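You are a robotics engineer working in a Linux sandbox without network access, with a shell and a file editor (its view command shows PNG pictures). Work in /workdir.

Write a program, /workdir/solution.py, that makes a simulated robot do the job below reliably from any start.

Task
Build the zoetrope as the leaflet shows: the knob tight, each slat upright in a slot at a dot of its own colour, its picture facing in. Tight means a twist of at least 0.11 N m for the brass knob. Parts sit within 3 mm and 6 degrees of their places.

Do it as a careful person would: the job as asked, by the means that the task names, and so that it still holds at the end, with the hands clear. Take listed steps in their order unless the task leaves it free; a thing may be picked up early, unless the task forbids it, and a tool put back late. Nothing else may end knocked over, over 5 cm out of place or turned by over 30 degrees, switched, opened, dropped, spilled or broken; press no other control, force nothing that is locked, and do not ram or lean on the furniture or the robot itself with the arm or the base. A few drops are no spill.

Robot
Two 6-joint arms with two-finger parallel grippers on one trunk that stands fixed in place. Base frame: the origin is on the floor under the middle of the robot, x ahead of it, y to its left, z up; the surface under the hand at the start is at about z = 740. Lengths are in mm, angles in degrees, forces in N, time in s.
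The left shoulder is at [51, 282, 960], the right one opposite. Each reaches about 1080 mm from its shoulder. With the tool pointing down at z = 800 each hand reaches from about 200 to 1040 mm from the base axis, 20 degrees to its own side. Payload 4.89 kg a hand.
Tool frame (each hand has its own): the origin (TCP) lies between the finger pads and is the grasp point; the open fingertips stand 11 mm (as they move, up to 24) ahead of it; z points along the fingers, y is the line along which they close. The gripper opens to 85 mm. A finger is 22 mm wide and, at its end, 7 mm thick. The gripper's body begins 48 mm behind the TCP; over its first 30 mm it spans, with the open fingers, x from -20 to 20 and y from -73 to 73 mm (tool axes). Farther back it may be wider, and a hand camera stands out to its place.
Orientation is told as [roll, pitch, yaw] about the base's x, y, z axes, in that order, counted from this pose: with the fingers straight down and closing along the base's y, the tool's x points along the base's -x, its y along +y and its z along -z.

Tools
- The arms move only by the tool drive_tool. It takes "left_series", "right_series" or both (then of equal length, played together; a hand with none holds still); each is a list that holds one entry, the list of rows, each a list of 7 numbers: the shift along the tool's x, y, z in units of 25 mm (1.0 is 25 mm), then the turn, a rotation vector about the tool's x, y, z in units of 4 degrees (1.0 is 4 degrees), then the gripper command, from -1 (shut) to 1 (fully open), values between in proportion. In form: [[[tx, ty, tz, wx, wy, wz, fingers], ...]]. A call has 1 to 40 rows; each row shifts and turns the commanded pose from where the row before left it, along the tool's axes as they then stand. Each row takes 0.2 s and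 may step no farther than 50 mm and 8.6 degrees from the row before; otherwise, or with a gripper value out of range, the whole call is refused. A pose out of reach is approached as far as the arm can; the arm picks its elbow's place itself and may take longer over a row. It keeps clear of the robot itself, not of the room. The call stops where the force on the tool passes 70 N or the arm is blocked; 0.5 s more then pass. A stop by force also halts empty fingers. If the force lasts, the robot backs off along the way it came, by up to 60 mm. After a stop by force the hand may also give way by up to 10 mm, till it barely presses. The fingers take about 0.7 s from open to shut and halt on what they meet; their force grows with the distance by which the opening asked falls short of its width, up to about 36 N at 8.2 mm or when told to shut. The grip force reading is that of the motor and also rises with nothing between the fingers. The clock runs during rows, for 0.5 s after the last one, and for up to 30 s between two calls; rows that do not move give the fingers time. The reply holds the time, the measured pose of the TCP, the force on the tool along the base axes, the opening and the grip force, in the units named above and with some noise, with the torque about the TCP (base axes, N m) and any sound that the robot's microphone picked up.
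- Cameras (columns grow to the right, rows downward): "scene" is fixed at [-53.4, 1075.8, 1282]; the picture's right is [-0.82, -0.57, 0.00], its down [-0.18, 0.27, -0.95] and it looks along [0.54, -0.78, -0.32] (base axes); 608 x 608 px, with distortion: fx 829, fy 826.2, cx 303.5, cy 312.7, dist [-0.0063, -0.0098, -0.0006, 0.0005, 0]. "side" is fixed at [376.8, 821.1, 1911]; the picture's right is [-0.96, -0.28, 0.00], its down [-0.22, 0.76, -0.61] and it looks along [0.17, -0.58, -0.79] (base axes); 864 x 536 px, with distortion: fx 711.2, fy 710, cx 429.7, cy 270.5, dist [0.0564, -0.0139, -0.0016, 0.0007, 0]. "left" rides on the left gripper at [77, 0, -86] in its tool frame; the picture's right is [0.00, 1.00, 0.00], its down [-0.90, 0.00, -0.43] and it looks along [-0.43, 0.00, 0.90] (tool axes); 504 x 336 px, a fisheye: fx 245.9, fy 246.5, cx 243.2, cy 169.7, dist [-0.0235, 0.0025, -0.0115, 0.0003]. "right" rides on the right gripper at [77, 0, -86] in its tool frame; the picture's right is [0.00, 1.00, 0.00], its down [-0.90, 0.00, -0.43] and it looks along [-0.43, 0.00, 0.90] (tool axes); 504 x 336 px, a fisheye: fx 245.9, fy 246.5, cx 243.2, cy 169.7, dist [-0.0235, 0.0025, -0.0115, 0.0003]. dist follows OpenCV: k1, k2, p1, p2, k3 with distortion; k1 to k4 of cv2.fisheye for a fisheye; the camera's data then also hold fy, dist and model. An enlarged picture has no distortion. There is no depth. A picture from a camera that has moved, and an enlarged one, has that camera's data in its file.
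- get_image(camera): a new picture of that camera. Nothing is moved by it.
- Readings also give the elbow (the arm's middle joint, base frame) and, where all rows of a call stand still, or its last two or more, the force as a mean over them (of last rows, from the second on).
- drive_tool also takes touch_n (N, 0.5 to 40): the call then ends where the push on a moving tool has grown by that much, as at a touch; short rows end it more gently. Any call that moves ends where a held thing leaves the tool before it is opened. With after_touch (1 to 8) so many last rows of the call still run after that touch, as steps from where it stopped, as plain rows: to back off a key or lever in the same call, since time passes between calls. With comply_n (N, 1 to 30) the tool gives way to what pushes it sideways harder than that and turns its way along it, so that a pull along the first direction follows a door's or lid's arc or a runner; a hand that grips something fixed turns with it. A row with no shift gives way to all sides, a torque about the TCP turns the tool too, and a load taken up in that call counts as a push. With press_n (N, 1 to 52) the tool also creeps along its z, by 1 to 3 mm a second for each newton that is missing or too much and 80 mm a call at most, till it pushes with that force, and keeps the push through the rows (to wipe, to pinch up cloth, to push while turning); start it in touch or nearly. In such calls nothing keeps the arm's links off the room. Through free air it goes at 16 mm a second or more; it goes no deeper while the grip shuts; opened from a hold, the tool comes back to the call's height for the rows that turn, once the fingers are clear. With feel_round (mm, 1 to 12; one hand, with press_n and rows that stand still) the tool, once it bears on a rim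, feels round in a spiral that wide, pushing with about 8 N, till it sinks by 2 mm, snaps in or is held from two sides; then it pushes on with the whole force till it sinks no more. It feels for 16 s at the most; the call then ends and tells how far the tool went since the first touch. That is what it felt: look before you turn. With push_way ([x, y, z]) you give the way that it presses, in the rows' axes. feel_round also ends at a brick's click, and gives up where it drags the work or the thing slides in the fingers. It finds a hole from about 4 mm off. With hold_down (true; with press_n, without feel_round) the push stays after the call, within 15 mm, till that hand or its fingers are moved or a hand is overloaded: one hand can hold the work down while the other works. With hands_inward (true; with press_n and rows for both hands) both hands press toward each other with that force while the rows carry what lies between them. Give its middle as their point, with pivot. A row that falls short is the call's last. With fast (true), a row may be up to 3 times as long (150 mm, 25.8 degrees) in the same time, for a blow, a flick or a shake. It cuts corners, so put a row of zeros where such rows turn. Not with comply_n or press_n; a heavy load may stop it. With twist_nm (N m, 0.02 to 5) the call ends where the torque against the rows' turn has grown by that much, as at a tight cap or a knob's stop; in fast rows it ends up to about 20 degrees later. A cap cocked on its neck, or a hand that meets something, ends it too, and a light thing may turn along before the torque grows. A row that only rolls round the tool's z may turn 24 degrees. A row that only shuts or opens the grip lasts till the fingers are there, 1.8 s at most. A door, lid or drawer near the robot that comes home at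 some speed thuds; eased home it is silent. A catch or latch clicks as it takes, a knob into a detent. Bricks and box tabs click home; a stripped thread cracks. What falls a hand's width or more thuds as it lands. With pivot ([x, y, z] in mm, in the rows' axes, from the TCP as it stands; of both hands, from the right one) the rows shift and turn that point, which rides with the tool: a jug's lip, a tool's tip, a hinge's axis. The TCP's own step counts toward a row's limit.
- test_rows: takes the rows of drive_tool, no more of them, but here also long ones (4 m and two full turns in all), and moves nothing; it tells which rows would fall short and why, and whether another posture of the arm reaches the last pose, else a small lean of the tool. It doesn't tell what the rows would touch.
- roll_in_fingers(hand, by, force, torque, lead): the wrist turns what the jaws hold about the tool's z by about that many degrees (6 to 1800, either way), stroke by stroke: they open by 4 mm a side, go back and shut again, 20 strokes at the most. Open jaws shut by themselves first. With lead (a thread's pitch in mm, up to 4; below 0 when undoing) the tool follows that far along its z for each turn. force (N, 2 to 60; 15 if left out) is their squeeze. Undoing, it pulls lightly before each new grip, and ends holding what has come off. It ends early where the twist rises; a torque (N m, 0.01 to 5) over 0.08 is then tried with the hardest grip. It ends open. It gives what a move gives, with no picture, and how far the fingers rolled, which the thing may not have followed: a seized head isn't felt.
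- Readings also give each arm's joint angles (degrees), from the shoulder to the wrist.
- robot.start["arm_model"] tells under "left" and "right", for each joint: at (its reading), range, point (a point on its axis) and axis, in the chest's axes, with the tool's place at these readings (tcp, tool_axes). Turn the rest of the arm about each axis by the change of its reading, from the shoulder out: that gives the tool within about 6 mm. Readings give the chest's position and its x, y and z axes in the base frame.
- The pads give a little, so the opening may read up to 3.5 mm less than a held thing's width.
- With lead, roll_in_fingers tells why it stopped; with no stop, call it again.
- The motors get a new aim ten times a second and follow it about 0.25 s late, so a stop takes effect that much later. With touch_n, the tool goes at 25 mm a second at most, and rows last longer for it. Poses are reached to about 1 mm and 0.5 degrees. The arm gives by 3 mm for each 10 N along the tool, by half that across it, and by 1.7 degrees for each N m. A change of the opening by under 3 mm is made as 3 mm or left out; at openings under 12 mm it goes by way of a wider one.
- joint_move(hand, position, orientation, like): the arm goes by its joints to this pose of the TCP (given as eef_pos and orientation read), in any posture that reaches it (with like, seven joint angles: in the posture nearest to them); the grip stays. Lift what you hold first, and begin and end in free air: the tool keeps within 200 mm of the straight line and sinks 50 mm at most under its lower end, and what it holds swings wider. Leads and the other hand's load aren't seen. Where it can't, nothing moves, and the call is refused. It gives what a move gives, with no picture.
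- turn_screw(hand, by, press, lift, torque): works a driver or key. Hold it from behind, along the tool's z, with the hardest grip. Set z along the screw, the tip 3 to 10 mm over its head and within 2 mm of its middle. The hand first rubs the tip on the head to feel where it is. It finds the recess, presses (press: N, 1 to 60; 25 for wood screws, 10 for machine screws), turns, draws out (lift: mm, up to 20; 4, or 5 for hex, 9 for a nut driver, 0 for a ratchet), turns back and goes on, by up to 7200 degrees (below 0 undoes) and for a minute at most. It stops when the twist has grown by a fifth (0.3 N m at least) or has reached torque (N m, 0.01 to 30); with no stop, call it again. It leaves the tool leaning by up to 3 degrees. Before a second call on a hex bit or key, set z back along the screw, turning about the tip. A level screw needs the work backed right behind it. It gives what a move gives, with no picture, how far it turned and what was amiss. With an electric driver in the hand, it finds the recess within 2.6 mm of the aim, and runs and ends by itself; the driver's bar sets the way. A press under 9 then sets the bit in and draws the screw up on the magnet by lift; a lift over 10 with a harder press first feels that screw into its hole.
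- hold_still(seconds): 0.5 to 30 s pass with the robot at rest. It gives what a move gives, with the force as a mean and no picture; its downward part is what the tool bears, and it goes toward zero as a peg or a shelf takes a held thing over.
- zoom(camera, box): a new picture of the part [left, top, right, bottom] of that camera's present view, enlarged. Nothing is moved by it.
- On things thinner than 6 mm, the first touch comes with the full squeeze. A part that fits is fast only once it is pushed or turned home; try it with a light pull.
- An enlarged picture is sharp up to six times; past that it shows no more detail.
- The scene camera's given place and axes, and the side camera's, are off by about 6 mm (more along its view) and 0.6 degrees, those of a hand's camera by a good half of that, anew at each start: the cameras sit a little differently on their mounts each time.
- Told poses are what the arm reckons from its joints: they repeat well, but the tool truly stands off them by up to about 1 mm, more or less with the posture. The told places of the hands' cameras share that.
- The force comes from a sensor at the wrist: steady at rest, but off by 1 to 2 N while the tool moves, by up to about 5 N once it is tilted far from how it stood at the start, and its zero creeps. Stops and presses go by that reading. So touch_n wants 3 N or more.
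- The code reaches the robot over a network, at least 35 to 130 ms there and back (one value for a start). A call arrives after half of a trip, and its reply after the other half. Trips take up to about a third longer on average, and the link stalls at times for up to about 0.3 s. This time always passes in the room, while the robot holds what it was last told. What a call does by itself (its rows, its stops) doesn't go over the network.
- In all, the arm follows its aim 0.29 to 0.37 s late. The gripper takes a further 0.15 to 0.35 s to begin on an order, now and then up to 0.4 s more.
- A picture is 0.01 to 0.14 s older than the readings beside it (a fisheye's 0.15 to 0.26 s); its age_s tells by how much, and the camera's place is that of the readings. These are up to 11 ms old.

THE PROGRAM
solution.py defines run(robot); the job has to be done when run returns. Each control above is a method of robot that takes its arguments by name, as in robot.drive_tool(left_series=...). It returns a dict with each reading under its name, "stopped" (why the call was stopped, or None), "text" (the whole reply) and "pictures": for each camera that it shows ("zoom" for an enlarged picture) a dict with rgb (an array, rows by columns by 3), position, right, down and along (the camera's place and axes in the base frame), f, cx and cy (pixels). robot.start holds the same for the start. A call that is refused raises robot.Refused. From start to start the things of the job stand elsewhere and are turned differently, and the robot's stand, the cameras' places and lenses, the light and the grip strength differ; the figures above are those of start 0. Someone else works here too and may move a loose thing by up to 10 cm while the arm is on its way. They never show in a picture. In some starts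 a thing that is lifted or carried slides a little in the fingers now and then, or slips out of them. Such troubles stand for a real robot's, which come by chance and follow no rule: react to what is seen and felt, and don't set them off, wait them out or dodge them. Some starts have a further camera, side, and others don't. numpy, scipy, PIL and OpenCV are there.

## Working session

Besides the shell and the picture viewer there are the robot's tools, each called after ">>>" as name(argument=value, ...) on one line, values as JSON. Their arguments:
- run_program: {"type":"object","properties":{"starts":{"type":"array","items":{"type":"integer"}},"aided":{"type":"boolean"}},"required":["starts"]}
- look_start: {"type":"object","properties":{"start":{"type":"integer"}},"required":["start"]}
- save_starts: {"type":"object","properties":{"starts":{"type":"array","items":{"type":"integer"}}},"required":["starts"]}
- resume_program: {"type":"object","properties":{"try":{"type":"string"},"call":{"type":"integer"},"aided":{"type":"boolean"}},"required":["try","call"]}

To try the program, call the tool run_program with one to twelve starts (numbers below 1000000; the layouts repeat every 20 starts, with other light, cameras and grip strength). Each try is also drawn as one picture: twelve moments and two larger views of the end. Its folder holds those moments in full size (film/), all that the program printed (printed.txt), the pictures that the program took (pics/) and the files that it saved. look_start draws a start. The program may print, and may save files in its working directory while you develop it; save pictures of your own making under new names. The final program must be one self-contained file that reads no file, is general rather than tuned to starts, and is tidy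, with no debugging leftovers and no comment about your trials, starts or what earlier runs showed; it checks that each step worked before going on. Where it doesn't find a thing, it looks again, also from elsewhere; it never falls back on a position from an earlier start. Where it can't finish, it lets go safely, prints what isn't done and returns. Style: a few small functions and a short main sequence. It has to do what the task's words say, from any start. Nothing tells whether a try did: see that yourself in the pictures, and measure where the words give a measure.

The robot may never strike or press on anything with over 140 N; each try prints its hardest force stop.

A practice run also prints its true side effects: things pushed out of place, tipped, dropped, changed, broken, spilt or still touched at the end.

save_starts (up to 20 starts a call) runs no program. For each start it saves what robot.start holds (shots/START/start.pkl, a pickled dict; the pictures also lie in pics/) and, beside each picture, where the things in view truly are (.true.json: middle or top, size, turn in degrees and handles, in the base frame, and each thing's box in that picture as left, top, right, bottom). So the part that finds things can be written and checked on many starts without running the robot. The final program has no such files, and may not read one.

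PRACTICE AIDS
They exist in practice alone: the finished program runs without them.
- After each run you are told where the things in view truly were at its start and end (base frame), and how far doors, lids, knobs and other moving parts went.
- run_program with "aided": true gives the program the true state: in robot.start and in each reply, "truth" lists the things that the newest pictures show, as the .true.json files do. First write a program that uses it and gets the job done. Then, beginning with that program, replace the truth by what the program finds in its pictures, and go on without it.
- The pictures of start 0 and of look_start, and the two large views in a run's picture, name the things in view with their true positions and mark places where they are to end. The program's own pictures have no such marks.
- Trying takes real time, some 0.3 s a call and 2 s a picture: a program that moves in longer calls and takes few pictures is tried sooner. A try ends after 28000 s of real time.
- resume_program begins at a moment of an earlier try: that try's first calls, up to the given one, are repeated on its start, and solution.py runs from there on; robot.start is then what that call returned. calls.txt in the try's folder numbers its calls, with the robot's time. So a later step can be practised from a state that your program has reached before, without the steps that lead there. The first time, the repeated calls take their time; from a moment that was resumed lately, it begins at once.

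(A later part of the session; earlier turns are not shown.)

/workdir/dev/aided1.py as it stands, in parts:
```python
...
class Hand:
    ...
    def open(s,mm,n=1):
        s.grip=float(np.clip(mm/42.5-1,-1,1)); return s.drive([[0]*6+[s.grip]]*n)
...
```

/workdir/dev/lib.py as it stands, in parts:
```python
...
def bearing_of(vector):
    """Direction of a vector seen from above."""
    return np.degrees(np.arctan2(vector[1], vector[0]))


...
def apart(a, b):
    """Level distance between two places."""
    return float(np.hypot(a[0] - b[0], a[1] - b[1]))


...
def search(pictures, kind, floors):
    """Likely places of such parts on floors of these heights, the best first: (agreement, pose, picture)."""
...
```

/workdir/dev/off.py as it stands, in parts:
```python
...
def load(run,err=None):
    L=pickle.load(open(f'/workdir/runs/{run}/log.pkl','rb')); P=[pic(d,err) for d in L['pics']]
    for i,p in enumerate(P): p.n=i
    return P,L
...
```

```bash
cd /workdir; cat dev/src/60_build.py; cat dev/build.py dev/dbg.py dev/t_inject.py dev/off.py dev/show.py dev/fits.py
```

```text
# ---------------------------------------------------------------- the steps

TIGHT, TWIST_ASKED = 0.11, 0.17


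def on_spindle(bench, hand, held):
    """A tool pose within reach that has the held part upright with its foot at the spindle's tip, or None."""
    poses = [upright(bench.spindle, yaw) @ held.inverse() for yaw in range(0, 360, 15)]
    return min((pose for pose in poses if hand.reaches(pose.raised(60))), key=lambda pose: abs(hand.wrist(pose)),
               default=None)


def bring_to_spindle(bench, kind, depth, enough):
    """Fetches a part and lowers it on to the spindle; the hand still holds it, unless it has slipped out."""
    part = bench.known(kind)
    hand = bench.use(bench.nearer(part.pose.place))
    find_spindle(bench, hand)
    examine(bench, hand, part)
    try:
        take(bench, hand, part, lambda held: on_spindle(bench, hand, held))
        entrance = on_spindle(bench, hand, hand.held.pose)
        hand.travel(entrance.raised(20))
        lower_into(hand, entrance, depth if part.pose.tilt < 45 else 16, enough)
    except Slipped as trouble:
        print("Checking whether it fell on to the spindle:", trouble)
    return hand


def feel_top(bench, hand, gap, top):
    """Feels with the fingertips beside the spindle how far the stack stands over this height (-5 at the least)."""
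    wanted = Pose(at_height(bench.spindle, bench.mat + top + fingertips(gap)), tool(hand.heading(bench.spindle)))
    hand.move(hand.above(hand.aim, hand.aim.place[2] + 30), step=8)
    hand.travel(wanted.at(bench.spindle[2] + 50))
    hand.grip(gap)
    hand.feel(wanted.raised(-5), 3)
    dbg("felt top", hand.pose.place[2] - wanted.place[2])  #dbg
    return hand.pose.place[2] - wanted.place[2]


def thread(bench, kind, top):
    """Puts a ring on the spindle; gives the hand that now rests on it and how far it still has to go down."""
    depth = min(SPINDLE_TOP - (top - kind.height) + 3, 44 + fingertips(kind.width) + kind.tips)
    hand = bring_to_spindle(bench, kind, depth, 6)
    if hand.held:
        let_go(hand)
    off = feel_top(bench, hand, 34 if kind is DISC else 13, top)
    if off < -3:
        hand.back_off(20)
        raise Trouble(f"the {kind.name} is not on the spindle")
    bench.loose[kind] -= 1
    return hand, off


def press_home(hand, kind, off):
    """Bearings are push fits; the other rings are pressed only if they hang."""
    seated = hand.pose.place[2] - off
    for _ in range(4):
        if kind is BEARING or off > 1.5:
            hand.drive(hand.rest(12), press_n=50 if kind is BEARING else 30)
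            off = hand.pose.place[2] - seated
            dbg("pressed", kind.name, off, hand.force)  #dbg
        if off < 1.5:
            break
    hand.back_off(18)
    if abs(off) > 2.5:
        raise Trouble(f"the {kind.name} is not seated: its top is {off:.0f} mm off")


def set_knob(bench):
    hand = bring_to_spindle(bench, KNOB, 9, 2)
    if not hand.held and feel_top(bench, hand, 0, SPINDLE_TOP + 5) < 0:
        hand.back_off(20)
        raise Trouble("the knob is not on the spindle")
    if not hand.held:
        hand.back_off(10)
        hand.grip(opening_for(KNOB))
        hand.feel(hand.aim.at(bench.spindle[2] - 3 + KNOB.tips + fingertips(KNOB.width)), 3)
    hand.held = None
    bench.loose[KNOB] = 0
    return hand


def screw_down(bench, hand):
    """Rolls the knob down its thread until the twist rises."""
    grasp = Pose(at_height(hand.pose.place, bench.spindle[2] - 3 + KNOB.tips + fingertips(KNOB.width)),
                 tool(hand.heading(bench.spindle)))
    lowest, rolled = bench.mat + STACK[-1][1] + KNOB.tips + fingertips(KNOB.width), 0.0
    for _ in range(7):
        reply = hand.call("roll_in_fingers", hand=hand.side, by=600, force=25, torque=TWIST_ASKED, lead=THREAD_PITCH)
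        hand.read(reply)
        rolled += reply["fingers rolled"]
        dbg("rolled", rolled, hand.pose.place[2] - lowest, hand.stopped)  #dbg
        risen = hand.stopped and "twist" in hand.stopped
        hand.aim, hand.fingers = hand.pose, opening_for(KNOB) / 42.5 - 1
        hand.move(grasp.at(max(grasp.place[2] - rolled / 360 * THREAD_PITCH, lowest)))
        if risen and rolled > 1200:
            return


def twist(hand):
    """Turns the knob on a little with the hardest grip; gives the greatest twist that it took."""
    unloaded, twists = hand.torque[2], []
    hand.grip(0)
    while len(twists) < 8 and max(twists, default=0) < TWIST_ASKED + 0.02:
        hand.move(Pose(hand.aim.place, turn(-1.5 * Z) @ hand.aim.axes))
        twists.append(hand.torque[2] - unloaded)
    dbg("twists", unloaded, np.array(twists))  #dbg
    hand.grip(opening_for(KNOB))
    return max(twists)


def tighten(bench, hand):
    """Gives what is amiss with the knob, if anything."""
    screw_down(bench, hand)
    tight = any(twist(hand) > TIGHT + 0.04 for _ in range(4))
    off = feel_top(bench, hand, 0, STACK[-1][1] + KNOB.height)
    hand.back_off(20)
    return [] if tight and abs(off) < 2.5 else ["the knob is not screwed down tight"]


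def turn_disc(bench, hand, by):
    """Takes the disc by its hub and turns it on its bearings."""
    height = bench.mat + STACK[2][1] - 13 + fingertips(DISC.width)
    grasp = Pose(at_height(bench.spindle, height), tool(hand.heading(bench.spindle) - by / 2))
    hand.grip(opening_for(DISC))
    hand.travel(grasp.raised(70))
    if not hand.feel(grasp, 4):
        hand.grip(DISC.width - 3)
        hand.move(Pose(grasp.place, turn(by * Z) @ grasp.axes))
        hand.grip(opening_for(DISC))
        bench.slots = [spun(bench, slot, by) for slot in bench.slots]
    hand.back_off(70)


def spun(bench, slot, by):
    return upright(bench.spindle, by) @ upright(bench.spindle).inverse() @ slot


def at_mouth(slot, held):
    return (slot @ held.inverse()).raised(SLOT_MOUTH - SLOT_FLOOR)


def insert_slat(bench, index):
    part = bench.known(SLAT, list(SLAT_COLOURS)[index % 6])
    hand = bench.nearer(part.pose.place)
    hand = bench.use(hand if part.kind is SLAT else bench.other(hand))
    if slat_at(look_at_disc(bench, hand), bench.slots[index]):
        return

    def suits(held, by=0):
        return hand.reaches(at_mouth(spun(bench, bench.slots[index], by), held).raised(74))

    holds = [held for grasp, held in grasps(Part(SLAT, upright(part.pose.place, 180)))]
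    by = min((by for by in range(-165, 166, 15) if any(suits(held, by) for held in holds)), key=abs)
    if by:
        turn_disc(bench, hand, by + 15 * np.sign(by))
        look_at_disc(bench, hand)
    if part.kind is SLAT:
        examine(bench, hand, part)
        take(bench, hand, part, suits)
    else:
        take_fallen_slat(bench, hand, part, suits)
    entrance = at_mouth(bench.slots[index], hand.held.pose)
    hand.travel(entrance.raised(74))
    lower_into(hand, entrance, 18, 5.5)
    let_go(hand)
    hand.rise(40, step=8)
    note_placed(hand, part, bench.slots[index])  #dbg


def empty_slots(bench):
    """Looks from two sides for the slots in which no slat stands."""
    hand, bench.filled = bench.use(bench.right), set()
    for yaw in (-45, 90):
        picture = look_at_disc(bench, hand, yaw)
        bench.filled |= {index for index, slot in enumerate(bench.slots) if slat_at(picture, slot)}
    bench.loose[SLAT] = 12 - len(bench.filled)
    return [index for index in range(12) if index not in bench.filled]


def insist(bench, step, *arguments):
    """Tries a step several times; after a failure the hands put back what they hold."""
    for tries_left in reversed(range(7)):
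        try:
            return step(bench, *arguments)
        except Trouble as trouble:
            dbg("TROUBLE", step.__name__, trouble)  #dbg
            for hand in (bench.left, bench.right):
                if hand.held:
                    put_back(bench, hand)
            if not tries_left:
                raise


def fill_slots(bench):
    """Gives the slats that are still missing."""
    empty = range(12)
    for _ in range(3):
        for index in empty:
            try:
                insist(bench, insert_slat, index)
                bench.filled.add(index)
                bench.loose[SLAT] -= 1
            except Trouble as trouble:
                print("Leaving a slot for later:", trouble)
        empty = insist(bench, empty_slots)
        if not empty:
            break
    return [f"a {list(SLAT_COLOURS)[index % 6]} slat is not in its slot" for index in empty]


def build(bench):
    """Gives what is amiss."""
    insist(bench, find_base)
    insist(bench, calibrate_on, bench.left, BEARING)
    insist(bench, calibrate_on, bench.right, DISC)
    for kind, top in STACK:
        hand, off = insist(bench, thread, kind, top)
        press_home(hand, kind, off)
    return tighten(bench, insist(bench, set_knob)) + fill_slots(bench)


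def run(robot):
    bench = Bench(robot)
    try:
        amiss = build(bench)
    except Trouble as trouble:
        amiss = [f"{trouble}, so the later steps were left out"]
    finally:  #dbg
        dump(truth=robot.start.get("truth"))  #dbg
    print("Not done: " + "; ".join(amiss) if amiss else "The zoetrope is built.")
    bench.left.park()
    bench.right.park()
import sys,glob
final='--final' in sys.argv
extra=[a for a in sys.argv[1:] if not a.startswith('--')]
src=''
for f in sorted(glob.glob('/workdir/dev/src/*.py')): src+=open(f).read().rstrip('\n')+'\n\n\n'
src=src.rstrip('\n')+'\n'
if final: src=''.join(l for l in src.splitlines(True) if not l.rstrip().endswith('#dbg'))
else:
    open('/workdir/dev/lib.py','w').write(src+'\ndef dbg(*a): pass\ndef note_fit(*a): pass\n')
    src+='\n'+open('/workdir/dev/dbg.py').read()
    for f in extra: src+='\n'+open(f).read()
open('/workdir/solution.py','w').write(src)
import pickle as _pickle, sys as _sys, json as _json
_LOG=open('debug.txt','w'); _PICS=[]; _TRUTH=[None]; _TIME=[0]
def dbg(*a):
    _LOG.write('%.1f '%_TIME[0]+' '.join(str(np.round(x,2)) if isinstance(x,(np.ndarray,float)) else str(x) for x in a)+'\n'); _LOG.flush()
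_CALL=['']
def note_call(h,rows,o): _CALL[0]='%d rows %s'%(len(rows),o or '')
def note_reply(h,r):
    _TIME[0]=r['time']
    if r.get('truth'): _TRUTH[0]=r['truth']
    if not r.get('pictures'):
        dbg('   .',h.side[0],_CALL[0],r[h.side+'_eef_pos'],r[h.side+'_orientation'],'gap',h.gap,'F',r[h.side+'_force'],'T',r[h.side+'_wrist_torque'],(h.stopped or '')[:110], '|'.join(l for l in r['text'].split('\n') if not l.startswith(('left','right','chest','time','stopped')))[:300])
    _CALL[0]=''
def keep(p):
    f=_sys._getframe(2); names=[]
    while f and len(names)<5: names.append(f.f_code.co_name); f=f.f_back
    p.n=len(_PICS)
    _PICS.append(dict(tag='<'.join(names),side=p.hand.side,jpg=cv2.imencode('.png',p.rgb)[1],f=p.focal,middle=p.middle,told=(p.told.place,p.told.axes),tool=(p.tool.place,p.tool.axes),gap=p.gap,err=np.array(p.hand.camera_error),truth=_TRUTH[0],time=_TIME[0]))
    dbg('   pic',p.n,_PICS[-1]['tag']); return p
def dump(**k): _pickle.dump(dict(pics=_PICS,**k),open('log.pkl','wb'))
def note_truth(r):
    if r.get('truth'): _TRUTH[0]=r['truth']
def note_fit(pictures,kind,pose,edges):
    for p,e in zip(pictures,edges): _PICS[p.n].setdefault('fits',[]).append((kind.name,pose.place,pose.axes,e.quality(pose)))
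_AIDED=[None]
def _truth(hand,name,near):
    if not hand.robot.start.get('truth'): return None
    T=[t for t in hand.robot.get_image(camera=hand.side)['truth'] if name in t['name']]
    t=min(T,key=lambda t:np.linalg.norm(np.array(t['centre'])-near),default=None)
    return t
def note_held(hand,tag):
    p=hand.held; m=p.kind.middle(hand.pose@p.pose); t=_truth(hand,(p.colour+' '+p.kind.name).strip(),m)
    if t: dbg('HELD',tag,t['name'],'off',hand.pose.inverse()(t['centre'])-p.kind.middle(p.pose),'tilt',t['tilt'],'gap',hand.gap)
def note_placed(hand,part,slot):
    t=_truth(hand,part.colour+' slat',SLAT.middle(slot))
    if t: dbg('PLACED',t['name'],'off',slot.inverse()(t['centre'])-[0,0,39],'tilt',t['tilt'])
# dev only: lets go of things on purpose to exercise the recovery
_drive=Hand.drive; _INJ=dict(rng=None,part=None,left=None,n=0)
P_RING,P_SLAT=0.12,0.17
def _inject(self,rows,**o):
    I=_INJ
    if I['rng'] is None: I['rng']=np.random.default_rng(int(abs(self.robot.start['pictures']['left']['position'][0]*1000+self.robot.start['pictures']['left']['f']*977)))
    if self.held is not None and self.held is not I['part']:
        I['part']=self.held; k=self.held.kind
        p=P_SLAT if k is SLAT else P_RING if k in (COLLAR,BEARING,WASHER) else 0
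        I['left']=int(I['rng'].integers(5,34)) if I['rng'].random()<p else None
    if self.held is not None and I['left'] is not None and not o:
        if I['left']<len(rows):
            k=I['left']; I['left']=None
            if k: _drive(self,rows[:k])
            w=self.held.kind.width; dbg('INJECT drop',self.held,self.pose.place)
            self.robot.drive_tool(**{self.side+'_series':[[[0.0]*6+[(w+8)/42.5-1]]]})
            return _drive(self,self.rest(5))
        I['left']-=len(rows)
    return _drive(self,rows,**o)
Hand.drive=_inject
import sys,pickle; sys.path.insert(0,'/workdir/dev')
import numpy as np,cv2
import lib; from lib import *
np.set_printoptions(precision=2,suppress=True,linewidth=160)
class FakeHand:
    def __init__(s,side,err): s.side=side; s.camera_error=err
def pic(d,err=None):
    p=Picture.__new__(Picture); p.rgb=cv2.imdecode(d['jpg'],1); p.focal=d['f']; p.middle=d['middle']; p.told=Pose(*d['told']); p.tool=Pose(*d['tool']); p.gap=d['gap']; p.fields={}
    e=d['err'] if err is None else err[d['side']]
    p.hand=FakeHand(d['side'],e); p.correct(e); p.truth=d['truth']; p.tag=d['tag']; p.time=d['time']; return p
def load(run,err=None):
    L=pickle.load(open(f'/workdir/runs/{run}/log.pkl','rb')); P=[pic(d,err) for d in L['pics']]
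    for i,p in enumerate(P): p.n=i
    return P,L
def draw(p,*sets,k=1):
    a=cv2.resize(p.rgb[:,:,::-1].copy(),None,fx=k,fy=k,interpolation=cv2.INTER_CUBIC)
    for s,c in zip(sets,[(0,255,0),(255,0,255),(255,255,0),(0,0,255),(255,255,255),(0,255,255)]*9):
        for u in (p.pixels(np.atleast_2d(s))+.5)*k-.5: cv2.circle(a,tuple(int(v) for v in np.round(u*8)),6,c,-1,cv2.LINE_AA,3)
    cv2.putText(a,str(getattr(p,'n','')),(3,14),0,0.5,(0,255,255),1); return a
def mont(ims,cols,h=400,out='/tmp/m.png'):
    r=[]
    for a in ims:
        k=h/max(a.shape[:2]); a=cv2.resize(a,None,fx=k,fy=k,interpolation=cv2.INTER_AREA if k<1 else cv2.INTER_CUBIC)
        if a.ndim==2: a=cv2.cvtColor(a,cv2.COLOR_GRAY2BGR)
        r.append(np.pad(a,((0,h-a.shape[0]),(0,h-a.shape[1]),(0,0))))
    while len(r)%cols: r.append(np.zeros_like(r[0]))
    cv2.imwrite(out,np.vstack([np.hstack(r[i:i+cols]) for i in range(0,len(r),cols)]))
def circ(c,r,n=36): return np.array(c)+r*spokes(np.arange(n)*360/n)

def outl(p,kind,pose,n=60): return np.concatenate([pose(outline(p,pose,pts,max(n//len(kind.patches),10))[0]) for pts,_ in kind.patches])
import pickle,sys,cv2,numpy as np
# usage: show.py run cols size idx...
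L=pickle.load(open(f'/workdir/runs/{sys.argv[1]}/log.pkl','rb')); cols,h=int(sys.argv[2]),int(sys.argv[3]); ims=[]
idx=[]
for a in sys.argv[4:]:
    idx+=list(range(int(a.split('-')[0]),int(a.split('-')[-1])+1))
for i in idx:
    a=cv2.imdecode(L['pics'][i]['jpg'],1)[:,:,::-1].copy(); k=h/max(a.shape[:2]); a=cv2.resize(a,None,fx=k,fy=k,interpolation=cv2.INTER_AREA if k<1 else cv2.INTER_CUBIC)
    a=np.pad(a,((0,h-a.shape[0]),(0,h-a.shape[1]),(0,0))); cv2.putText(a,str(i),(3,14),0,0.5,(0,255,255),1); ims.append(a)
while len(ims)%cols: ims.append(np.zeros_like(ims[0]))
cv2.imwrite('/tmp/m.png',np.vstack([np.hstack(ims[i:i+cols]) for i in range(0,len(ims),cols)]))
import sys; sys.path.insert(0,'/workdir/dev'); from off import *
# usage: fits.py run cols size idx...   draws the best logged fit on each picture
P,L=load(sys.argv[1]); K={k.name:k for k in vars(lib).values() if isinstance(k,Kind)}; ims=[]; idx=[]
for a in sys.argv[4:]: idx+=list(range(int(a.split('-')[0]),int(a.split('-')[-1])+1))
for i in idx:
    F=L['pics'][i].get('fits',[]); p=P[i]
    if F:
        f=max(F,key=lambda f:f[3]); a=draw(p,outl(p,K[f[0]],Pose(f[1],f[2]))); cv2.putText(a,'%s %.2f'%(f[0],f[3]),(60,20),0,.7,(0,255,255),2)
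    else: a=draw(p)
    ims.append(a)
mont(ims,int(sys.argv[2]),int(sys.argv[3]))
```

```bash
cd /workdir; ls runs | tail -30; cd runs/019_start29; grep -v '   \. \|   pic' debug.txt | grep -v '^     ' | cut -c1-170 | awk 'NR>60' | grep -v 'slat at\|HELD\|confirm\|measure\|sunk\|disc ' | head -70
```

```text
005_start4
006_start4
007_start0
008_start0
008_start14
008_start4
009_start21
009_start25
009_start29
009_start30
009_start36
009_start37
010_start36
011_start0
012_start0
013_start23
014_start23
015_start23
016_start23
017_start21
017_start25
017_start29
017_start32
017_start36
017_start38
018_start0
019_start29
019_start32
019_start36
019_start38
554.3 take washer room 9.3 yaw -58.61
566.5 before closing [ 0.08 -0.26  0.  ] 0.97
597.9 felt top -0.75
602.4 spindle left [590.53 -59.89 853.35] 1.0
612.8 take knob room 11.94 yaw -14.45
625.1 before closing [-0.2  -0.56  0.  ] 0.99
691.2 rolled 600.0 7.89 None
737.5 rolled 1200.0 5.19 None
783.7 rolled 1800.0 3.69 None
825.5 rolled 2151.0 1.99 the twist at the wrist rose to the torque asked for
830.6 twists -0.01 [0.2]
841.8 felt top -2.15
854.6 take red slat room 10.68 yaw -89.91
888.4 PLACED red slat off [-2.67  0.3  -1.35] tilt 4
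901.5 take orange slat room 10.51 yaw 90.11
921.7 INJECT drop orange slat [646.5  43.6 974.6]
925.2 TROUBLE insert_slat the slat slipped out of the fingers
942.1 take orange slat room 10.66 yaw 90.09
958.7 INJECT drop orange slat [ 474.4 -210.4  844.5]
1102.5 TROUBLE insert_slat the orange slat did not go into its place
1129.1 TROUBLE insert_slat the orange slat is not where it was seen
1172.0 survey 
1172.0 strays 
1212.0 TROUBLE insert_slat the orange slat is not where it was seen
1226.8 TROUBLE insert_slat the orange slat is not where it was seen
1242.8 TROUBLE insert_slat the orange slat is not where it was seen
1281.1 survey 
1281.1 strays 
1322.8 take orange slat room 10.64 yaw 91.61
1386.5 PLACED orange slat off [-1.96  1.17 -1.35] tilt 2
1404.3 take yellow slat room 10.6 yaw -89.87
1439.5 PLACED yellow slat off [-2.88  0.26 -1.35] tilt 4
1453.4 take green slat room 10.71 yaw -89.95
1487.8 PLACED green slat off [-1.61  0.07 -1.35] tilt 1
1502.7 take blue slat room 10.51 yaw 90.15
1539.2 PLACED blue slat off [-0.78  0.19 -1.35] tilt 1
1550.1 take purple slat room 10.19 yaw 90.12
1570.2 INJECT drop purple slat [581.2   9.4 974.9]
1573.7 TROUBLE insert_slat the slat slipped out of the fingers
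1592.7 take red slat room 10.52 yaw 90.1
1630.7 PLACED red slat off [-2.36  0.45 -1.35] tilt 4
1652.1 take yellow slat room 10.59 yaw -89.83
1688.6 PLACED yellow slat off [ 0.3   0.7  -1.35] tilt 1
1706.6 take green slat room 10.79 yaw -89.96
1741.4 PLACED green slat off [-1.84  0.22 -1.35] tilt 4
1758.7 take blue slat room 10.77 yaw -89.92
1793.0 PLACED blue slat off [-1.81  0.34 -1.35] tilt 3
1810.6 take purple slat room 10.64 yaw -89.92
1844.8 PLACED purple slat off [ 80.51 -42.07 -38.35] tilt 90
1895.8 survey 
1895.8 strays 
```

```bash
cd /workdir; nproc; free -g; cat runs/019_start38/printed.txt; grep -n 'left the tool' runs/*/debug.txt | cut -c1-260
```

```text
2
               total        used        free      shared  buff/cache   available
Mem:               3           0           3           0           0           3
Swap:              0           0           0
Checking whether it fell on to the spindle: the knob slipped out of the fingers
Leaving a slot for later: the left hand has no way to take the red slat
The zoetrope is built.
runs/012_start0/debug.txt:149:178.8    . r 4 rows  [641.2, 40.7, 832.6] [-0.1, -0.2, 0.1] gap 27.5 F [0.3, -0.4, 3.6] T [-0.03, 0.03, 0.0] stopped in row 2 (right hand): the held thing left the tool; the commanded pose is now the measured one 
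runs/012_start0/debug.txt:242:283.6    . l 4 rows  [640.3, 39.8, 847.5] [-0.1, 0.3, 0.1] gap 13.2 F [0.4, -0.2, 1.1] T [0.04, -0.02, 0.0] stopped in row 3 (left hand): the held thing left the tool; the commanded pose is now the measured one 
runs/019_start38/debug.txt:326:542.5    . l 7 rows  [654.0, 218.6, 920.9] [0.0, -0.1, -0.5] gap 0.0 F [0.3, 0.1, -0.2] T [0.02, 0.03, -0.03] stopped in row 4 (left hand): the held thing left the tool; the commanded pose is now the measured one 
runs/019_start38/debug.txt:746:1321.7    . l 18 rows  [719.7, 31.2, 974.2] [0.1, -0.2, 23.3] gap 0.0 F [0.5, -0.5, -0.1] T [0.09, 0.07, -0.02] stopped in row 10 (left hand): the held thing left the tool; the commanded pose is now the measured one heard: thud
runs/019_start38/debug.txt:1018:1759.3    . l 5 rows  [715.7, 343.5, 976.3] [-0.2, 0.0, 90.2] gap 0.0 F [1.1, -0.8, -0.6] T [0.15, 0.13, -0.06] stopped in row 5 (left hand): the held thing left the tool; the commanded pose is now the measured one 
```

```bash
cd /workdir; cat > /tmp/t.py <<'E'
import sys; sys.path.insert(0,'/workdir/dev'); from off import *
for run in ['016_start23','017_start25','019_start29','019_start32','019_start38']:
    L=pickle.load(open(f'/workdir/runs/{run}/log.pkl','rb'))
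    T=L['pics'][-1]['truth']
    disc=[t for t in T if 'disc' in t['name']]
    print(run,[(t['name'],t['centre']) for t in T if 'slat' not in t['name']])
    if not disc: continue
    c=np.array(disc[0]['centre'])
    print('  ',[(round(apart(t['centre'],c),1),t['centre'][2],t['tilt']) for t in T if 'slat' in t['name']])
print(T[0])
E
python /tmp/t.py; ls runs/019_start29; grep -h PLACED runs/01[6-9]*/debug.txt | cut -d' ' -f3- | head -70
```

```text
016_start23 [('brass collar', [640.0, -110.0, 784.0]), ('ball bearing', [640.0, -110.0, 827.0]), ('ball bearing', [640.0, -110.0, 797.0]), ('thick nylon washer', [640.0, -110.0, 836.0]), ('black drum disc', [640.0, -110.0, 812.0])]
   [(78.2, 841.0, 0), (77.8, 841.0, 0), (78.1, 841.0, 0), (77.7, 841.0, 0), (77.8, 841.0, 0), (78.1, 841.0, 0), (77.7, 841.0, 0), (80.1, 841.0, 3), (78.1, 841.0, 0), (78.2, 841.0, 0), (77.8, 841.0, 0)]
017_start25 [('brass collar', [790.0, -10.0, 784.0]), ('ball bearing', [790.0, -10.0, 828.0]), ('ball bearing', [791.0, -10.0, 797.0]), ('thick nylon washer', [790.0, -10.0, 837.0]), ('black drum disc', [791.0, -10.0, 812.0])]
   [(77.8, 841.0, 0), (78.2, 841.0, 0), (77.9, 841.0, 0), (78.3, 841.0, 0), (77.2, 841.0, 1), (156.8, 788.0, 0), (78.3, 841.0, 0), (78.2, 841.0, 0), (78.5, 841.0, 0), (78.3, 841.0, 0), (78.2, 841.0, 0)]
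019_start29 [('brass collar', [590.0, -60.0, 784.0]), ('ball bearing', [590.0, -60.0, 828.0]), ('ball bearing', [590.0, -60.0, 797.0]), ('thick nylon washer', [590.0, -59.0, 837.0]), ('black drum disc', [590.0, -60.0, 812.0])]
   [(76.2, 840.0, 3), (76.0, 841.0, 3), (76.4, 841.0, 3), (78.1, 840.0, 0), (77.2, 841.0, 2), (42.4, 803.0, 90), (78.1, 841.0, 0), (172.5, 766.0, 90), (77.8, 841.0, 0), (76.2, 841.0, 3), (78.2, 840.0, 1)]
019_start32 [('brass collar', [790.0, 40.0, 784.0]), ('ball bearing', [790.0, 40.0, 797.0]), ('ball bearing', [790.0, 40.0, 828.0]), ('thick nylon washer', [790.0, 40.0, 837.0]), ('black drum disc', [790.0, 40.0, 812.0])]
   [(76.4, 841.0, 2), (77.6, 840.0, 0), (79.2, 840.0, 3), (76.7, 841.0, 3), (77.6, 841.0, 0), (76.4, 841.0, 3), (79.6, 841.0, 2), (353.9, 788.0, 0), (309.2, 788.0, 0), (76.7, 841.0, 2), (78.6, 841.0, 0)]
019_start38 [('brass collar', [690.0, -10.0, 784.0]), ('ball bearing', [690.0, -10.0, 797.0]), ('ball bearing', [690.0, -10.0, 828.0]), ('thick nylon washer', [690.0, -10.0, 837.0]), ('black drum disc', [690.0, -10.0, 812.0])]
   [(143.8, 756.0, 90), (79.4, 841.0, 2), (288.1, 788.0, 0), (368.4, 788.0, 0), (78.0, 841.0, 0), (76.3, 841.0, 3), (76.2, 841.0, 3), (77.3, 841.0, 1), (78.4, 841.0, 0), (78.1, 841.0, 0), (167.3, 757.0, 90)]
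{'name': 'brass collar', 'centre': [690.0, -10.0, 784.0], 'size': [20.0, 19.0, 18.0], 'yaw': 36.0, 'tilt': 0, 'foot_top_z': [775.0, 793.0]}
calls.txt
debug.txt
film
film.png
log.pkl
pics
printed.txt
solution.py
red slat off [-0.21  1.12 -0.04] tilt 0
orange slat off [-1.33  0.95 -1.1 ] tilt 4
yellow slat off [-2.25  0.36 -1.11] tilt 3
green slat off [-0.09  0.64 -0.12] tilt 0
blue slat off [-0.03  1.16  0.01] tilt 0
purple slat off [-1.75  1.32 -0.22] tilt 2
red slat off [-0.27 -0.31 -0.61] tilt 1
orange slat off [-0.43  0.56 -0.52] tilt 0
yellow slat off [ 0.04 -0.55 -0.04] tilt 0
green slat off [ 0.35 -0.81 -0.56] tilt 0
blue slat off [ 0.38  0.29 -0.12] tilt 0
purple slat off [156.31  -2.24  -0.62] tilt 0
red slat off [-0.78  0.31 -1.92] tilt 1
red slat off [-0.07  0.46 -0.95] tilt 1
orange slat off [-1.2  -0.51 -2.15] tilt 4
yellow slat off [-1.53 -0.63 -2.26] tilt 4
green slat off [-1.81 -0.49 -2.03] tilt 4
blue slat off [-2.63  0.77 -2.17] tilt 2
purple slat off [173.37 124.3  -53.94] tilt 0
red slat off [-3.63 -1.02 -2.14] tilt 4
orange slat off [-0.11 -0.01 -1.97] tilt 1
yellow slat off [ 0.62 -1.33 -2.19] tilt 1
green slat off [-1.39 -0.56 -2.15] tilt 4
blue slat off [ 1.6  -0.61 -2.08] tilt 1
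purple slat off [-1.11 -0.28 -2.24] tilt 4
red slat off [ 0.54  0.81 -0.  ] tilt 2
orange slat off [-1.8  -0.3   0.11] tilt 3
yellow slat off [-0.64 -0.45  0.02] tilt 0
green slat off [-1.79  0.09  0.09] tilt 2
blue slat off [-0.59  0.15  0.04] tilt 0
purple slat off [-0.23  0.58 -0.9 ] tilt 0
red slat off [ 0.29 -0.55  0.  ] tilt 0
orange slat off [-0.16 -1.59  0.01] tilt 0
yellow slat off [-0.05  1.16  0.04] tilt 0
green slat off [-1.87  0.61 -0.1 ] tilt 3
red slat off [-2.45  0.42 -1.6 ] tilt 4
orange slat off [-2.37 -0.7  -1.58] tilt 2
yellow slat off [-0.04 -0.2  -0.88] tilt 0
green slat off [-0.47 -0.3  -0.8 ] tilt 1
blue slat off [ 0.28 -1.36 -0.83] tilt 0
purple slat off [200.46 -98.86 -53.43] tilt 0
red slat off [ 0.48  0.05 -0.77] tilt 0
orange slat off [-1.13  0.75 -0.76] tilt 3
yellow slat off [ 0.38 -0.25 -0.78] tilt 0
red slat off [-2.67  0.3  -1.35] tilt 4
orange slat off [-1.96  1.17 -1.35] tilt 2
yellow slat off [-2.88  0.26 -1.35] tilt 4
green slat off [-1.61  0.07 -1.35] tilt 1
blue slat off [-0.78  0.19 -1.35] tilt 1
red slat off [-2.36  0.45 -1.35] tilt 4
yellow slat off [ 0.3   0.7  -1.35] tilt 1
green slat off [-1.84  0.22 -1.35] tilt 4
blue slat off [-1.81  0.34 -1.35] tilt 3
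purple slat off [ 80.51 -42.07 -38.35] tilt 90
yellow slat off [ 0.07  0.54 -0.99] tilt 2
green slat off [-0.1  -0.06 -0.99] tilt 1
green slat off [-1.22 -0.24 -0.99] tilt 4
blue slat off [-1.79  0.67 -0.99] tilt 4
purple slat off [-1.51  1.1  -0.99] tilt 4
red slat off [-1.49  0.13 -0.99] tilt 2
blue slat off [-0.31 -0.78 -0.99] tilt 0
red slat off [-1.3  -0.18 -0.99] tilt 4
orange slat off [ 0.66  0.55 -0.99] tilt 0
red slat off [ 0.62 -1.63 -0.42] tilt 2
orange slat off [-1.32 -0.87 -0.42] tilt 0
yellow slat off [-1.93 -0.23 -0.42] tilt 2
green slat off [-1.25 -0.7  -0.42] tilt 2
blue slat off [-0.62  0.76 -0.42] tilt 3
purple slat off [226.21 -53.16 -53.42] tilt 0
orange slat off [-0.34  0.82 -0.42] tilt 0
```

```bash
cd /workdir; cat > /tmp/t.py <<'E'
import sys; sys.path.insert(0,'/workdir/dev'); from off import *
for run in ['019_start29','016_start23']:
  L=pickle.load(open(f'/workdir/runs/{run}/log.pkl','rb'))
  last=None
  for i,d in enumerate(L['pics']):
    T=d['truth']
    if not T: continue
    disc=[t for t in T if 'disc' in t['name']]
    if not disc or disc[0]['centre'][2]<800: continue
    c=np.array(disc[0]['centre'])
    s=sorted([(round(bearing_of(np.array(t['centre'])-c)),round(apart(t['centre'],c),1),t['tilt']) for t in T if 'slat' in t['name'] and apart(t['centre'],c)<90 and t['centre'][2]>830])
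    s=' '.join('%d:%.1f/%d'%x for x in s)
    if s!=last and s: print(i,int(d['time']),c,disc[0]['tilt'],s)
    last=s
E
python /tmp/t.py | cut -c1-200
```

```text
83 892 [590. -60. 812.] 1 15:80.8/4
91 1120 [590. -60. 812.] 0 16:78.2/1
129 1395 [590. -60. 812.] 1 -15:79.6/2 16:80.1/4
133 1444 [590. -60. 812.] 1 -44:79.9/4 -15:79.6/4 15:78.8/1
137 1493 [590. -60. 812.] 1 -75:78.6/1 -44:79.9/4 -15:79.8/4 16:77.9/1
141 1541 [590. -60. 812.] 1 -106:77.9/1 -75:77.6/1 -46:77.1/1 -15:78.8/1 15:77.6/1
145 1581 [590. -60. 812.] 1 -106:77.9/1 -75:77.6/1 -45:77.8/1 -16:77.9/1 15:77.6/1
150 1634 [590. -60. 812.] 0 -166:80.3/4 -105:78.8/2 -76:77.4/0 -46:79.9/3 -16:77.9/0 15:77.6/1
155 1697 [590. -60. 812.] 0 -166:79.3/2 -106:78.2/1 -76:79.3/3 -46:77.8/0 -16:77.9/0 14:78.3/0 133:78.5/1
159 1750 [590. -60. 812.] 0 -167:78.1/0 -107:77.2/1 -77:77.1/1 -46:77.8/1 -16:76.0/4 14:77.4/1 104:80.3/4 134:76.4/3
163 1801 [590. -60. 812.] 0 -167:78.1/1 -107:76.2/4 -76:76.2/4 -46:76.4/3 -16:76.0/3 13:78.1/0 74:80.1/3 103:79.1/1 133:79.2/1
167 1847 [590. -60. 812.] 0 -167:78.1/0 -107:77.2/2 -76:76.2/3 -46:76.4/3 -16:76.0/3 14:76.2/3 74:78.2/1 103:78.1/0 133:77.8/0
72 751 [ 640. -110.  812.] 0 59:78.5/0
76 795 [ 640. -110.  812.] 0 28:79.6/4 59:78.5/0
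80 839 [ 640. -110.  812.] 0 -1:80.0/3 28:79.6/4 59:78.5/0
84 883 [ 640. -110.  812.] 0 -32:77.7/0 -1:78.0/0 28:79.6/3 59:78.5/0
88 930 [ 640. -110.  812.] 0 -62:77.8/0 -32:77.7/0 -1:78.0/0 28:80.5/3 58:78.2/0
92 981 [ 640. -110.  812.] 0 -93:79.1/2 -62:77.8/0 -32:78.2/0 -2:78.1/0 28:80.1/3 57:78.8/0
96 1032 [ 640. -110.  812.] 0 -122:78.2/1 -93:78.1/1 -62:77.8/0 -32:78.2/0 -2:78.1/0 28:80.1/3 58:78.2/0
100 1084 [ 640. -110.  812.] 0 -153:78.7/0 -122:80.5/3 -93:80.1/3 -62:77.8/0 -32:78.2/0 -2:78.1/0 28:80.1/3 58:78.2/0
104 1136 [ 640. -110.  812.] 0 -152:77.8/0 -122:77.7/0 -92:78.1/0 -62:77.8/0 -32:78.2/0 -2:78.1/0 28:80.1/3 58:78.2/0 178:78.1/0
108 1187 [ 640. -110.  812.] 0 -152:77.8/0 -122:77.7/0 -92:78.1/0 -62:77.8/0 -32:77.7/0 -1:78.0/0 28:80.5/3 58:78.2/0 148:77.7/0 179:78.0/1
112 1237 [ 640. -110.  812.] 0 -152:77.8/0 -122:77.7/0 -92:78.1/0 -62:77.8/0 -32:78.2/0 -2:78.1/0 28:80.1/3 58:78.2/0 118:77.8/0 148:77.7/0 178:78.1/0
```

```bash
cd /workdir; for r in runs/01[5-9]*; do echo "$r: $(grep -c 'HELD gripped' $r/debug.txt) grips;  $(python - <<E
import re
g=None;out=[]
for l in open('$r/debug.txt'):
    if ' HELD ' in l:
        m=re.search(r'HELD (\w+) (.*) off \[(.*)\]',l); v=[float(x) for x in m.group(3).split()]
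        if m.group(1)=='gripped' or g is None: g=v
        elif max(abs(a-b) for a,b in zip(g,v))>2.2: out.append('%s:%s:%s'%(m.group(2).split()[0],m.group(1),[round(a-b) for a,b in zip(v,g)])); g=v
print(out)
E
)"; done; grep -h 'HELD\|take ' runs/017_start38/debug.txt | head -20 | cut -c1-150; cat runs/017_start*/printed.txt
```

```text
runs/015_start23: 0 grips;  []
runs/016_start23: 17 grips;  ['purple:lifted:[0, 0, 147]', 'purple:check:[-205, -268, -78]']
runs/017_start21: 7 grips;  ['orange:lifted:[0, 0, 4]']
runs/017_start25: 17 grips;  ['purple:lifted:[-1, 0, 147]', 'purple:check:[-563, -312, -80]']
runs/017_start29: 16 grips;  []
runs/017_start32: 0 grips;  []
runs/017_start36: 1 grips;  []
runs/017_start38: 15 grips;  ['ball:check:[0, 1, -5]', 'purple:lifted:[0, 0, 147]', 'purple:check:[340, 342, -80]', 'red:check:[0, 0, 3]', 'yellow:lifted:[0, -1, 4]']
runs/018_start0: 1 grips;  []
runs/019_start29: 19 grips;  ['orange:lifted:[0, 0, 17]', 'purple:lifted:[0, 1, 148]', 'purple:check:[-271, -165, -74]']
runs/019_start32: 15 grips;  ['blue:check:[-2, 0, -1]']
runs/019_start36: 4 grips;  []
runs/019_start38: 18 grips;  ['blue:lifted:[0, 0, 17]', 'purple:lifted:[0, 0, 148]', 'purple:check:[388, 364, -76]', 'red:lifted:[0, 0, 19]', 'orange:lifted:[0, 0, 9]']
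187.3 take  collar room 11.87 yaw -0.0
202.8 HELD gripped brass collar off [0.87 0.01 0.03] tilt 0 gap 19.5
206.9 HELD lifted brass collar off [ 0.57  0.01 -0.37] tilt 0 gap 19.5
209.9 HELD check brass collar off [ 0.94 -0.03 -0.37] tilt 0 gap 19.5
243.3 take  bearing room 11.9 yaw -15.0
259.5 HELD gripped ball bearing off [ 0.37 -0.36  0.73] tilt 0 gap 28.9
263.7 HELD lifted ball bearing off [ 0.42 -0.17 -0.87] tilt 0 gap 28.9
267.0 HELD check ball bearing off [ 0.42  0.16 -4.37] tilt 0 gap 28.9
308.1 take  disc room 11.93 yaw 0.02
324.0 HELD gripped black drum disc off [-0.02  0.03  1.73] tilt 4 gap 43.3
328.1 HELD lifted black drum disc off [-0.05  0.23  1.74] tilt 4 gap 43.3
331.6 HELD check black drum disc off [-0.58  0.23  0.98] tilt 0 gap 43.3
375.3 take  bearing room 11.96 yaw -0.0
391.5 HELD gripped ball bearing off [ 0.61 -0.38 -0.15] tilt 0 gap 30.0
395.6 HELD lifted ball bearing off [0.61 0.28 0.65] tilt 0 gap 30.0
399.2 HELD check ball bearing off [ 0.55 -0.01  0.36] tilt 1 gap 30.0
432.8 take  washer room 11.93 yaw -0.0
448.6 HELD gripped thick nylon washer off [ 0.76 -0.22 -0.6 ] tilt 0 gap 24.2
452.7 HELD lifted thick nylon washer off [ 0.16 -0.22  0.61] tilt 0 gap 24.2
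456.6 HELD check thick nylon washer off [ 1.04  0.02 -0.5 ] tilt 0 gap 24.2
Not done: the orange slat did not go into its slot
Not done: the blue slat did not go into its slot
Not done: the right hand did not get to [ 932. -323.  936.]
Not done: the collar did not go on to the spindle
Not done: the green slat did not go into its slot
```

```bash
cd /workdir; sed -n '318,327p;738,747p;1010,1019p' runs/019_start38/debug.txt | cut -c1-200
```

```text
528.6    . l 13 rows  [654.4, 218.3, 884.7] [0.1, 0.0, -0.5] gap 42.1 F [0.0, -0.2, 0.8] T [0.05, 0.0, 0.0]  
532.8    . l 17 rows {'touch_n': 5.0} [654.6, 218.3, 800.2] [0.1, -0.1, -0.5] gap 42.1 F [-0.4, 0.0, 0.4] T [0.03, -0.05, 0.02]  
535.4    . l 9 rows {'touch_n': 5.0} [654.5, 218.5, 774.8] [0.1, 0.0, -0.5] gap 42.1 F [-0.1, -0.1, 0.8] T [0.01, -0.03, 0.01]  
535.4    pic 61 look<still_there<grab<take<bring_to_spindle
535.4 before closing [0.16 0.33 0.  ] 0.9
537.9    . l 1 rows  [654.5, 218.5, 774.9] [0.1, 0.0, -0.5] gap 28.9 F [-0.2, 0.0, 1.2] T [0.0, -0.05, 0.01]  
538.9    . l 1 rows  [654.5, 218.5, 774.9] [0.0, 0.0, -0.5] gap 28.9 F [-0.1, 0.2, 0.8] T [-0.04, -0.02, 0.0]  
541.0    . l 6 rows  [654.2, 218.3, 792.5] [0.1, 0.0, -0.5] gap 28.9 F [0.2, 0.4, -0.7] T [-0.03, 0.03, -0.02]  
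542.5    . l 7 rows  [654.0, 218.6, 920.9] [0.0, -0.1, -0.5] gap 0.0 F [0.3, 0.1, -0.2] T [0.02, 0.03, -0.03] stopped in row 4 (left hand): the held thing left the tool; the commanded pose is now the 
544.5    . l 6 rows  [654.1, 218.5, 951.1] [0.1, 0.0, -0.5] gap 0.0 F [0.0, 0.5, 0.2] T [-0.03, 0.01, -0.03]  
1310.0    . l 7 rows {'touch_n': 5.0} [806.2, 210.5, 853.6] [-0.2, -0.1, 89.8] gap 16.0 F [0.3, -0.5, -0.2] T [0.1, 0.04, 0.0]  
1312.7    . l 9 rows {'touch_n': 5.0} [805.9, 210.7, 827.5] [-0.1, -0.1, 89.8] gap 16.0 F [0.2, -1.2, -0.3] T [0.18, 0.03, 0.02]  
1314.0    . l 1 rows  [805.9, 210.7, 827.4] [-0.1, -0.1, 89.8] gap 2.7 F [0.1, -1.0, 0.0] T [0.15, 0.01, 0.01]  
1315.0    . l 1 rows  [805.9, 210.7, 827.4] [-0.1, -0.1, 89.8] gap 2.7 F [0.3, -0.9, -0.6] T [0.14, 0.04, 0.01]  
1315.0 HELD gripped red slat off [-0.    0.91  0.42] tilt 0 gap 2.7
1317.2    . l 6 rows  [806.1, 210.6, 846.2] [-0.2, -0.1, 89.8] gap 2.7 F [0.1, -0.7, -0.7] T [0.12, -0.02, -0.04]  
1318.9    . l 5 rows  [805.8, 210.8, 975.4] [-0.1, -0.1, 89.8] gap 2.7 F [0.3, -1.0, -0.8] T [0.18, 0.03, -0.02]  
1318.9 HELD lifted red slat off [ 0.13  0.84 19.42] tilt 0 gap 2.7
1321.7    . l 18 rows  [719.7, 31.2, 974.2] [0.1, -0.2, 23.3] gap 0.0 F [0.5, -0.5, -0.1] T [0.09, 0.07, -0.02] stopped in row 10 (left hand): the held thing left the tool; the commanded pose is now t
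1321.7 TROUBLE insert_slat the slat slipped out of the fingers
1743.1    . l 1 rows  [675.4, 365.2, 952.5] [-0.2, 0.0, -29.8] gap 15.6 F [0.7, -0.5, 0.6] T [0.1, 0.09, -0.01]  
1748.1    . l 21 rows  [715.7, 343.4, 885.0] [0.0, 0.0, 90.2] gap 15.6 F [0.9, -0.5, 0.3] T [0.1, 0.12, -0.01]  
1750.3    . l 7 rows {'touch_n': 5.0} [715.5, 343.1, 853.6] [0.0, 0.0, 90.2] gap 15.6 F [0.6, -0.2, 0.0] T [0.07, 0.05, -0.03]  
1752.9    . l 9 rows {'touch_n': 5.0} [715.7, 343.1, 828.1] [0.0, 0.0, 90.2] gap 15.6 F [0.3, -1.3, 0.7] T [0.21, 0.04, -0.01]  
1754.5    . l 1 rows  [715.7, 343.1, 828.1] [0.0, 0.0, 90.2] gap 2.7 F [0.8, -0.9, 0.7] T [0.14, 0.1, -0.02]  
1755.5    . l 1 rows  [715.7, 343.1, 828.1] [0.0, 0.0, 90.2] gap 2.7 F [0.6, -1.2, 1.0] T [0.21, 0.08, -0.01]  
1755.5 HELD gripped orange slat off [0.13 0.55 0.42] tilt 0 gap 2.7
1757.6    . l 6 rows  [715.7, 343.0, 846.4] [0.0, 0.0, 90.2] gap 2.7 F [0.2, -0.6, -0.4] T [0.11, 0.02, -0.02]  
1759.3    . l 5 rows  [715.7, 343.5, 976.3] [-0.2, 0.0, 90.2] gap 0.0 F [1.1, -0.8, -0.6] T [0.15, 0.13, -0.06] stopped in row 5 (left hand): the held thing left the tool; the commanded pose is now th
1759.3 TROUBLE insert_slat the slat slipped out of the fingers
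```

```bash
cd /workdir; grep -n 'HELD\|TROUBLE\|sunk\|PLACED' runs/019_start38/debug.txt | sed -n '20,90p' | cut -c1-150; grep -n "def take" -A32 dev/src_v2/50*.py | grep -n 'rise\|move\|travel'
```

```text
294:494.6 sunk washer (0.0, 0.0, 0) 21.1 of 24.0 moved [0.6  0.07]
334:553.9 TROUBLE set_knob the knob is not on the spindle
410:656.9 sunk knob (0.0, 0.0, 0) 3.3 of 9 moved [0.41 0.21]
462:896.1 HELD gripped red slat off [0.33 0.53 0.42] tilt 0 gap 2.7
465:900.1 HELD lifted red slat off [0.23 0.16 0.32] tilt 0 gap 2.7
468:907.9 HELD check red slat off [0.29 0.45 0.22] tilt 0 gap 2.7
471:912.7 sunk red slat (0.0, 0.0, 0) 1.6 of 18 moved [ 2.12 -1.23]
476:921.7 sunk red slat (-2.2, 0.0, 0) 13.8 of 18 moved [0.85 0.41]
480:926.3 PLACED red slat off [ 0.62 -1.63 -0.42] tilt 2
501:952.5 HELD gripped orange slat off [-0.44 -0.78  0.42] tilt 0 gap 2.7
504:956.4 HELD lifted orange slat off [-1.24 -0.48  0.43] tilt 0 gap 2.7
507:963.3 HELD check orange slat off [-0.73 -0.55  0.72] tilt 0 gap 2.7
510:970.0 sunk orange slat (0.0, 0.0, 0) 13.8 of 18 moved [0.26 0.85]
514:974.6 PLACED orange slat off [-1.32 -0.87 -0.42] tilt 0
536:1007.8 HELD gripped yellow slat off [ 0.   -1.07  0.42] tilt 0 gap 2.7
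539:1011.6 HELD lifted yellow slat off [0.7  0.24 0.42] tilt 0 gap 2.7
542:1017.9 HELD check yellow slat off [0.89 0.08 0.52] tilt 0 gap 2.7
545:1024.7 sunk yellow slat (0.0, 0.0, 0) 13.5 of 18 moved [ 1.02 -0.3 ]
549:1029.2 PLACED yellow slat off [-1.93 -0.23 -0.42] tilt 2
570:1054.7 HELD gripped green slat off [ 0.19 -0.22  0.42] tilt 0 gap 2.7
573:1058.5 HELD lifted green slat off [ 0.23 -0.49  0.62] tilt 0 gap 2.7
576:1064.9 HELD check green slat off [ 0.95 -0.04  0.13] tilt 0 gap 2.7
579:1071.8 sunk green slat (0.0, 0.0, 0) 13.6 of 18 moved [0.1  0.21]
583:1076.5 PLACED green slat off [-1.25 -0.7  -0.42] tilt 2
604:1101.8 HELD gripped blue slat off [-0.07 -0.55  0.42] tilt 0 gap 2.7
607:1105.8 HELD lifted blue slat off [-0.07 -0.46  0.92] tilt 0 gap 2.7
611:1110.9 TROUBLE insert_slat the slat slipped out of the fingers
632:1139.3 HELD gripped blue slat off [0.04 0.05 0.42] tilt 0 gap 2.7
637:1146.9 HELD lifted blue slat off [-0.2   0.26 17.82] tilt 0 gap 2.7
641:1155.8 TROUBLE insert_slat the blue slat did not go into its place
667:1197.3 HELD gripped blue slat off [-0.32  0.52  0.42] tilt 0 gap 2.7
670:1201.1 HELD lifted blue slat off [-0.11 -0.04  0.62] tilt 0 gap 2.7
673:1208.2 HELD check blue slat off [-0.24  0.68  0.92] tilt 0 gap 2.7
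676:1213.2 sunk blue slat (0.0, 0.0, 0) 2.8 of 18 moved [0.87 0.66]
681:1222.5 sunk blue slat (-2.2, 0.0, 0) 13.4 of 18 moved [0.52 0.41]
685:1227.0 PLACED blue slat off [-0.62  0.76 -0.42] tilt 3
707:1260.6 HELD gripped purple slat off [-4.4021e+02 -1.3828e+02  1.8000e-01] tilt 0 gap 2.7
710:1264.5 HELD lifted purple slat off [-439.71 -138.47  148.34] tilt 0 gap 2.7
713:1271.7 HELD check purple slat off [-51.81 226.    72.63] tilt 0 gap 2.7
716:1278.2 sunk purple slat (0.0, 0.0, 0) 13.4 of 18 moved [0.53 0.37]
720:1282.8 PLACED purple slat off [226.21 -53.16 -53.42] tilt 0
742:1315.0 HELD gripped red slat off [-0.    0.91  0.42] tilt 0 gap 2.7
745:1318.9 HELD lifted red slat off [ 0.13  0.84 19.42] tilt 0 gap 2.7
747:1321.7 TROUBLE insert_slat the slat slipped out of the fingers
804:1415.6 TROUBLE insert_slat the left hand has no way to take the red slat
814:1432.5 TROUBLE insert_slat the red slat is not where it was seen
870:1524.1 TROUBLE insert_slat the left hand has no way to take the red slat
927:1617.4 TROUBLE insert_slat the left hand has no way to take the red slat
937:1635.3 TROUBLE insert_slat the red slat is not where it was seen
995:1727.6 TROUBLE insert_slat the left hand has no way to take the red slat
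1016:1755.5 HELD gripped orange slat off [0.13 0.55 0.42] tilt 0 gap 2.7
1019:1759.3 TROUBLE insert_slat the slat slipped out of the fingers
1033:1775.1 TROUBLE insert_slat the orange slat is not where it was seen
1095:1879.2 HELD gripped orange slat off [ 0.46  0.89 -4.49] tilt 1 gap 3.1
1098:1883.2 HELD lifted orange slat off [0.9  0.63 4.22] tilt 2 gap 2.7
1101:1891.8 HELD check orange slat off [0.55 0.12 4.24] tilt 3 gap 2.7
1104:1898.2 sunk orange slat (0.0, 0.0, 0) 8.98 of 18 moved [ 0.9  -0.68]
1108:1902.8 PLACED orange slat off [-0.34  0.82 -0.42] tilt 0
1134:1938.7 HELD gripped green slat off [0.39 0.46 0.42] tilt 0 gap 2.7
1137:1942.5 HELD lifted green slat off [0.39 0.73 0.62] tilt 0 gap 2.7
1140:1946.4 TROUBLE insert_slat the slat slipped out of the fingers
1243:2132.8 HELD gripped purple slat off [ 0.24 -0.66  0.42] tilt 1 gap 2.7
1246:2136.7 HELD lifted purple slat off [ 0.22 -0.03  1.02] tilt 0 gap 2.7
1249:2144.4 HELD check purple slat off [ 1.25  0.14 -0.08] tilt 0 gap 2.7
1252:2151.3 sunk purple slat (0.0, 0.0, 0) 13.8 of 18 moved [0.4 0.3]
1256:2155.8 PLACED purple slat off [ 1.01 -0.11 -0.42] tilt 3
11:33-    hand.travel(hand_over(grasp))
13:35-        hand.rise(30, step=8)
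19:41-            hand.rise(30, step=8)
24:46-        hand.rise(30, step=8)
29:51-    bench.parts.remove(part)
30:52-    hand.rise(18, step=5)
31:53-    hand.move(hand.above(hand.aim, TRAVEL_Z))
```

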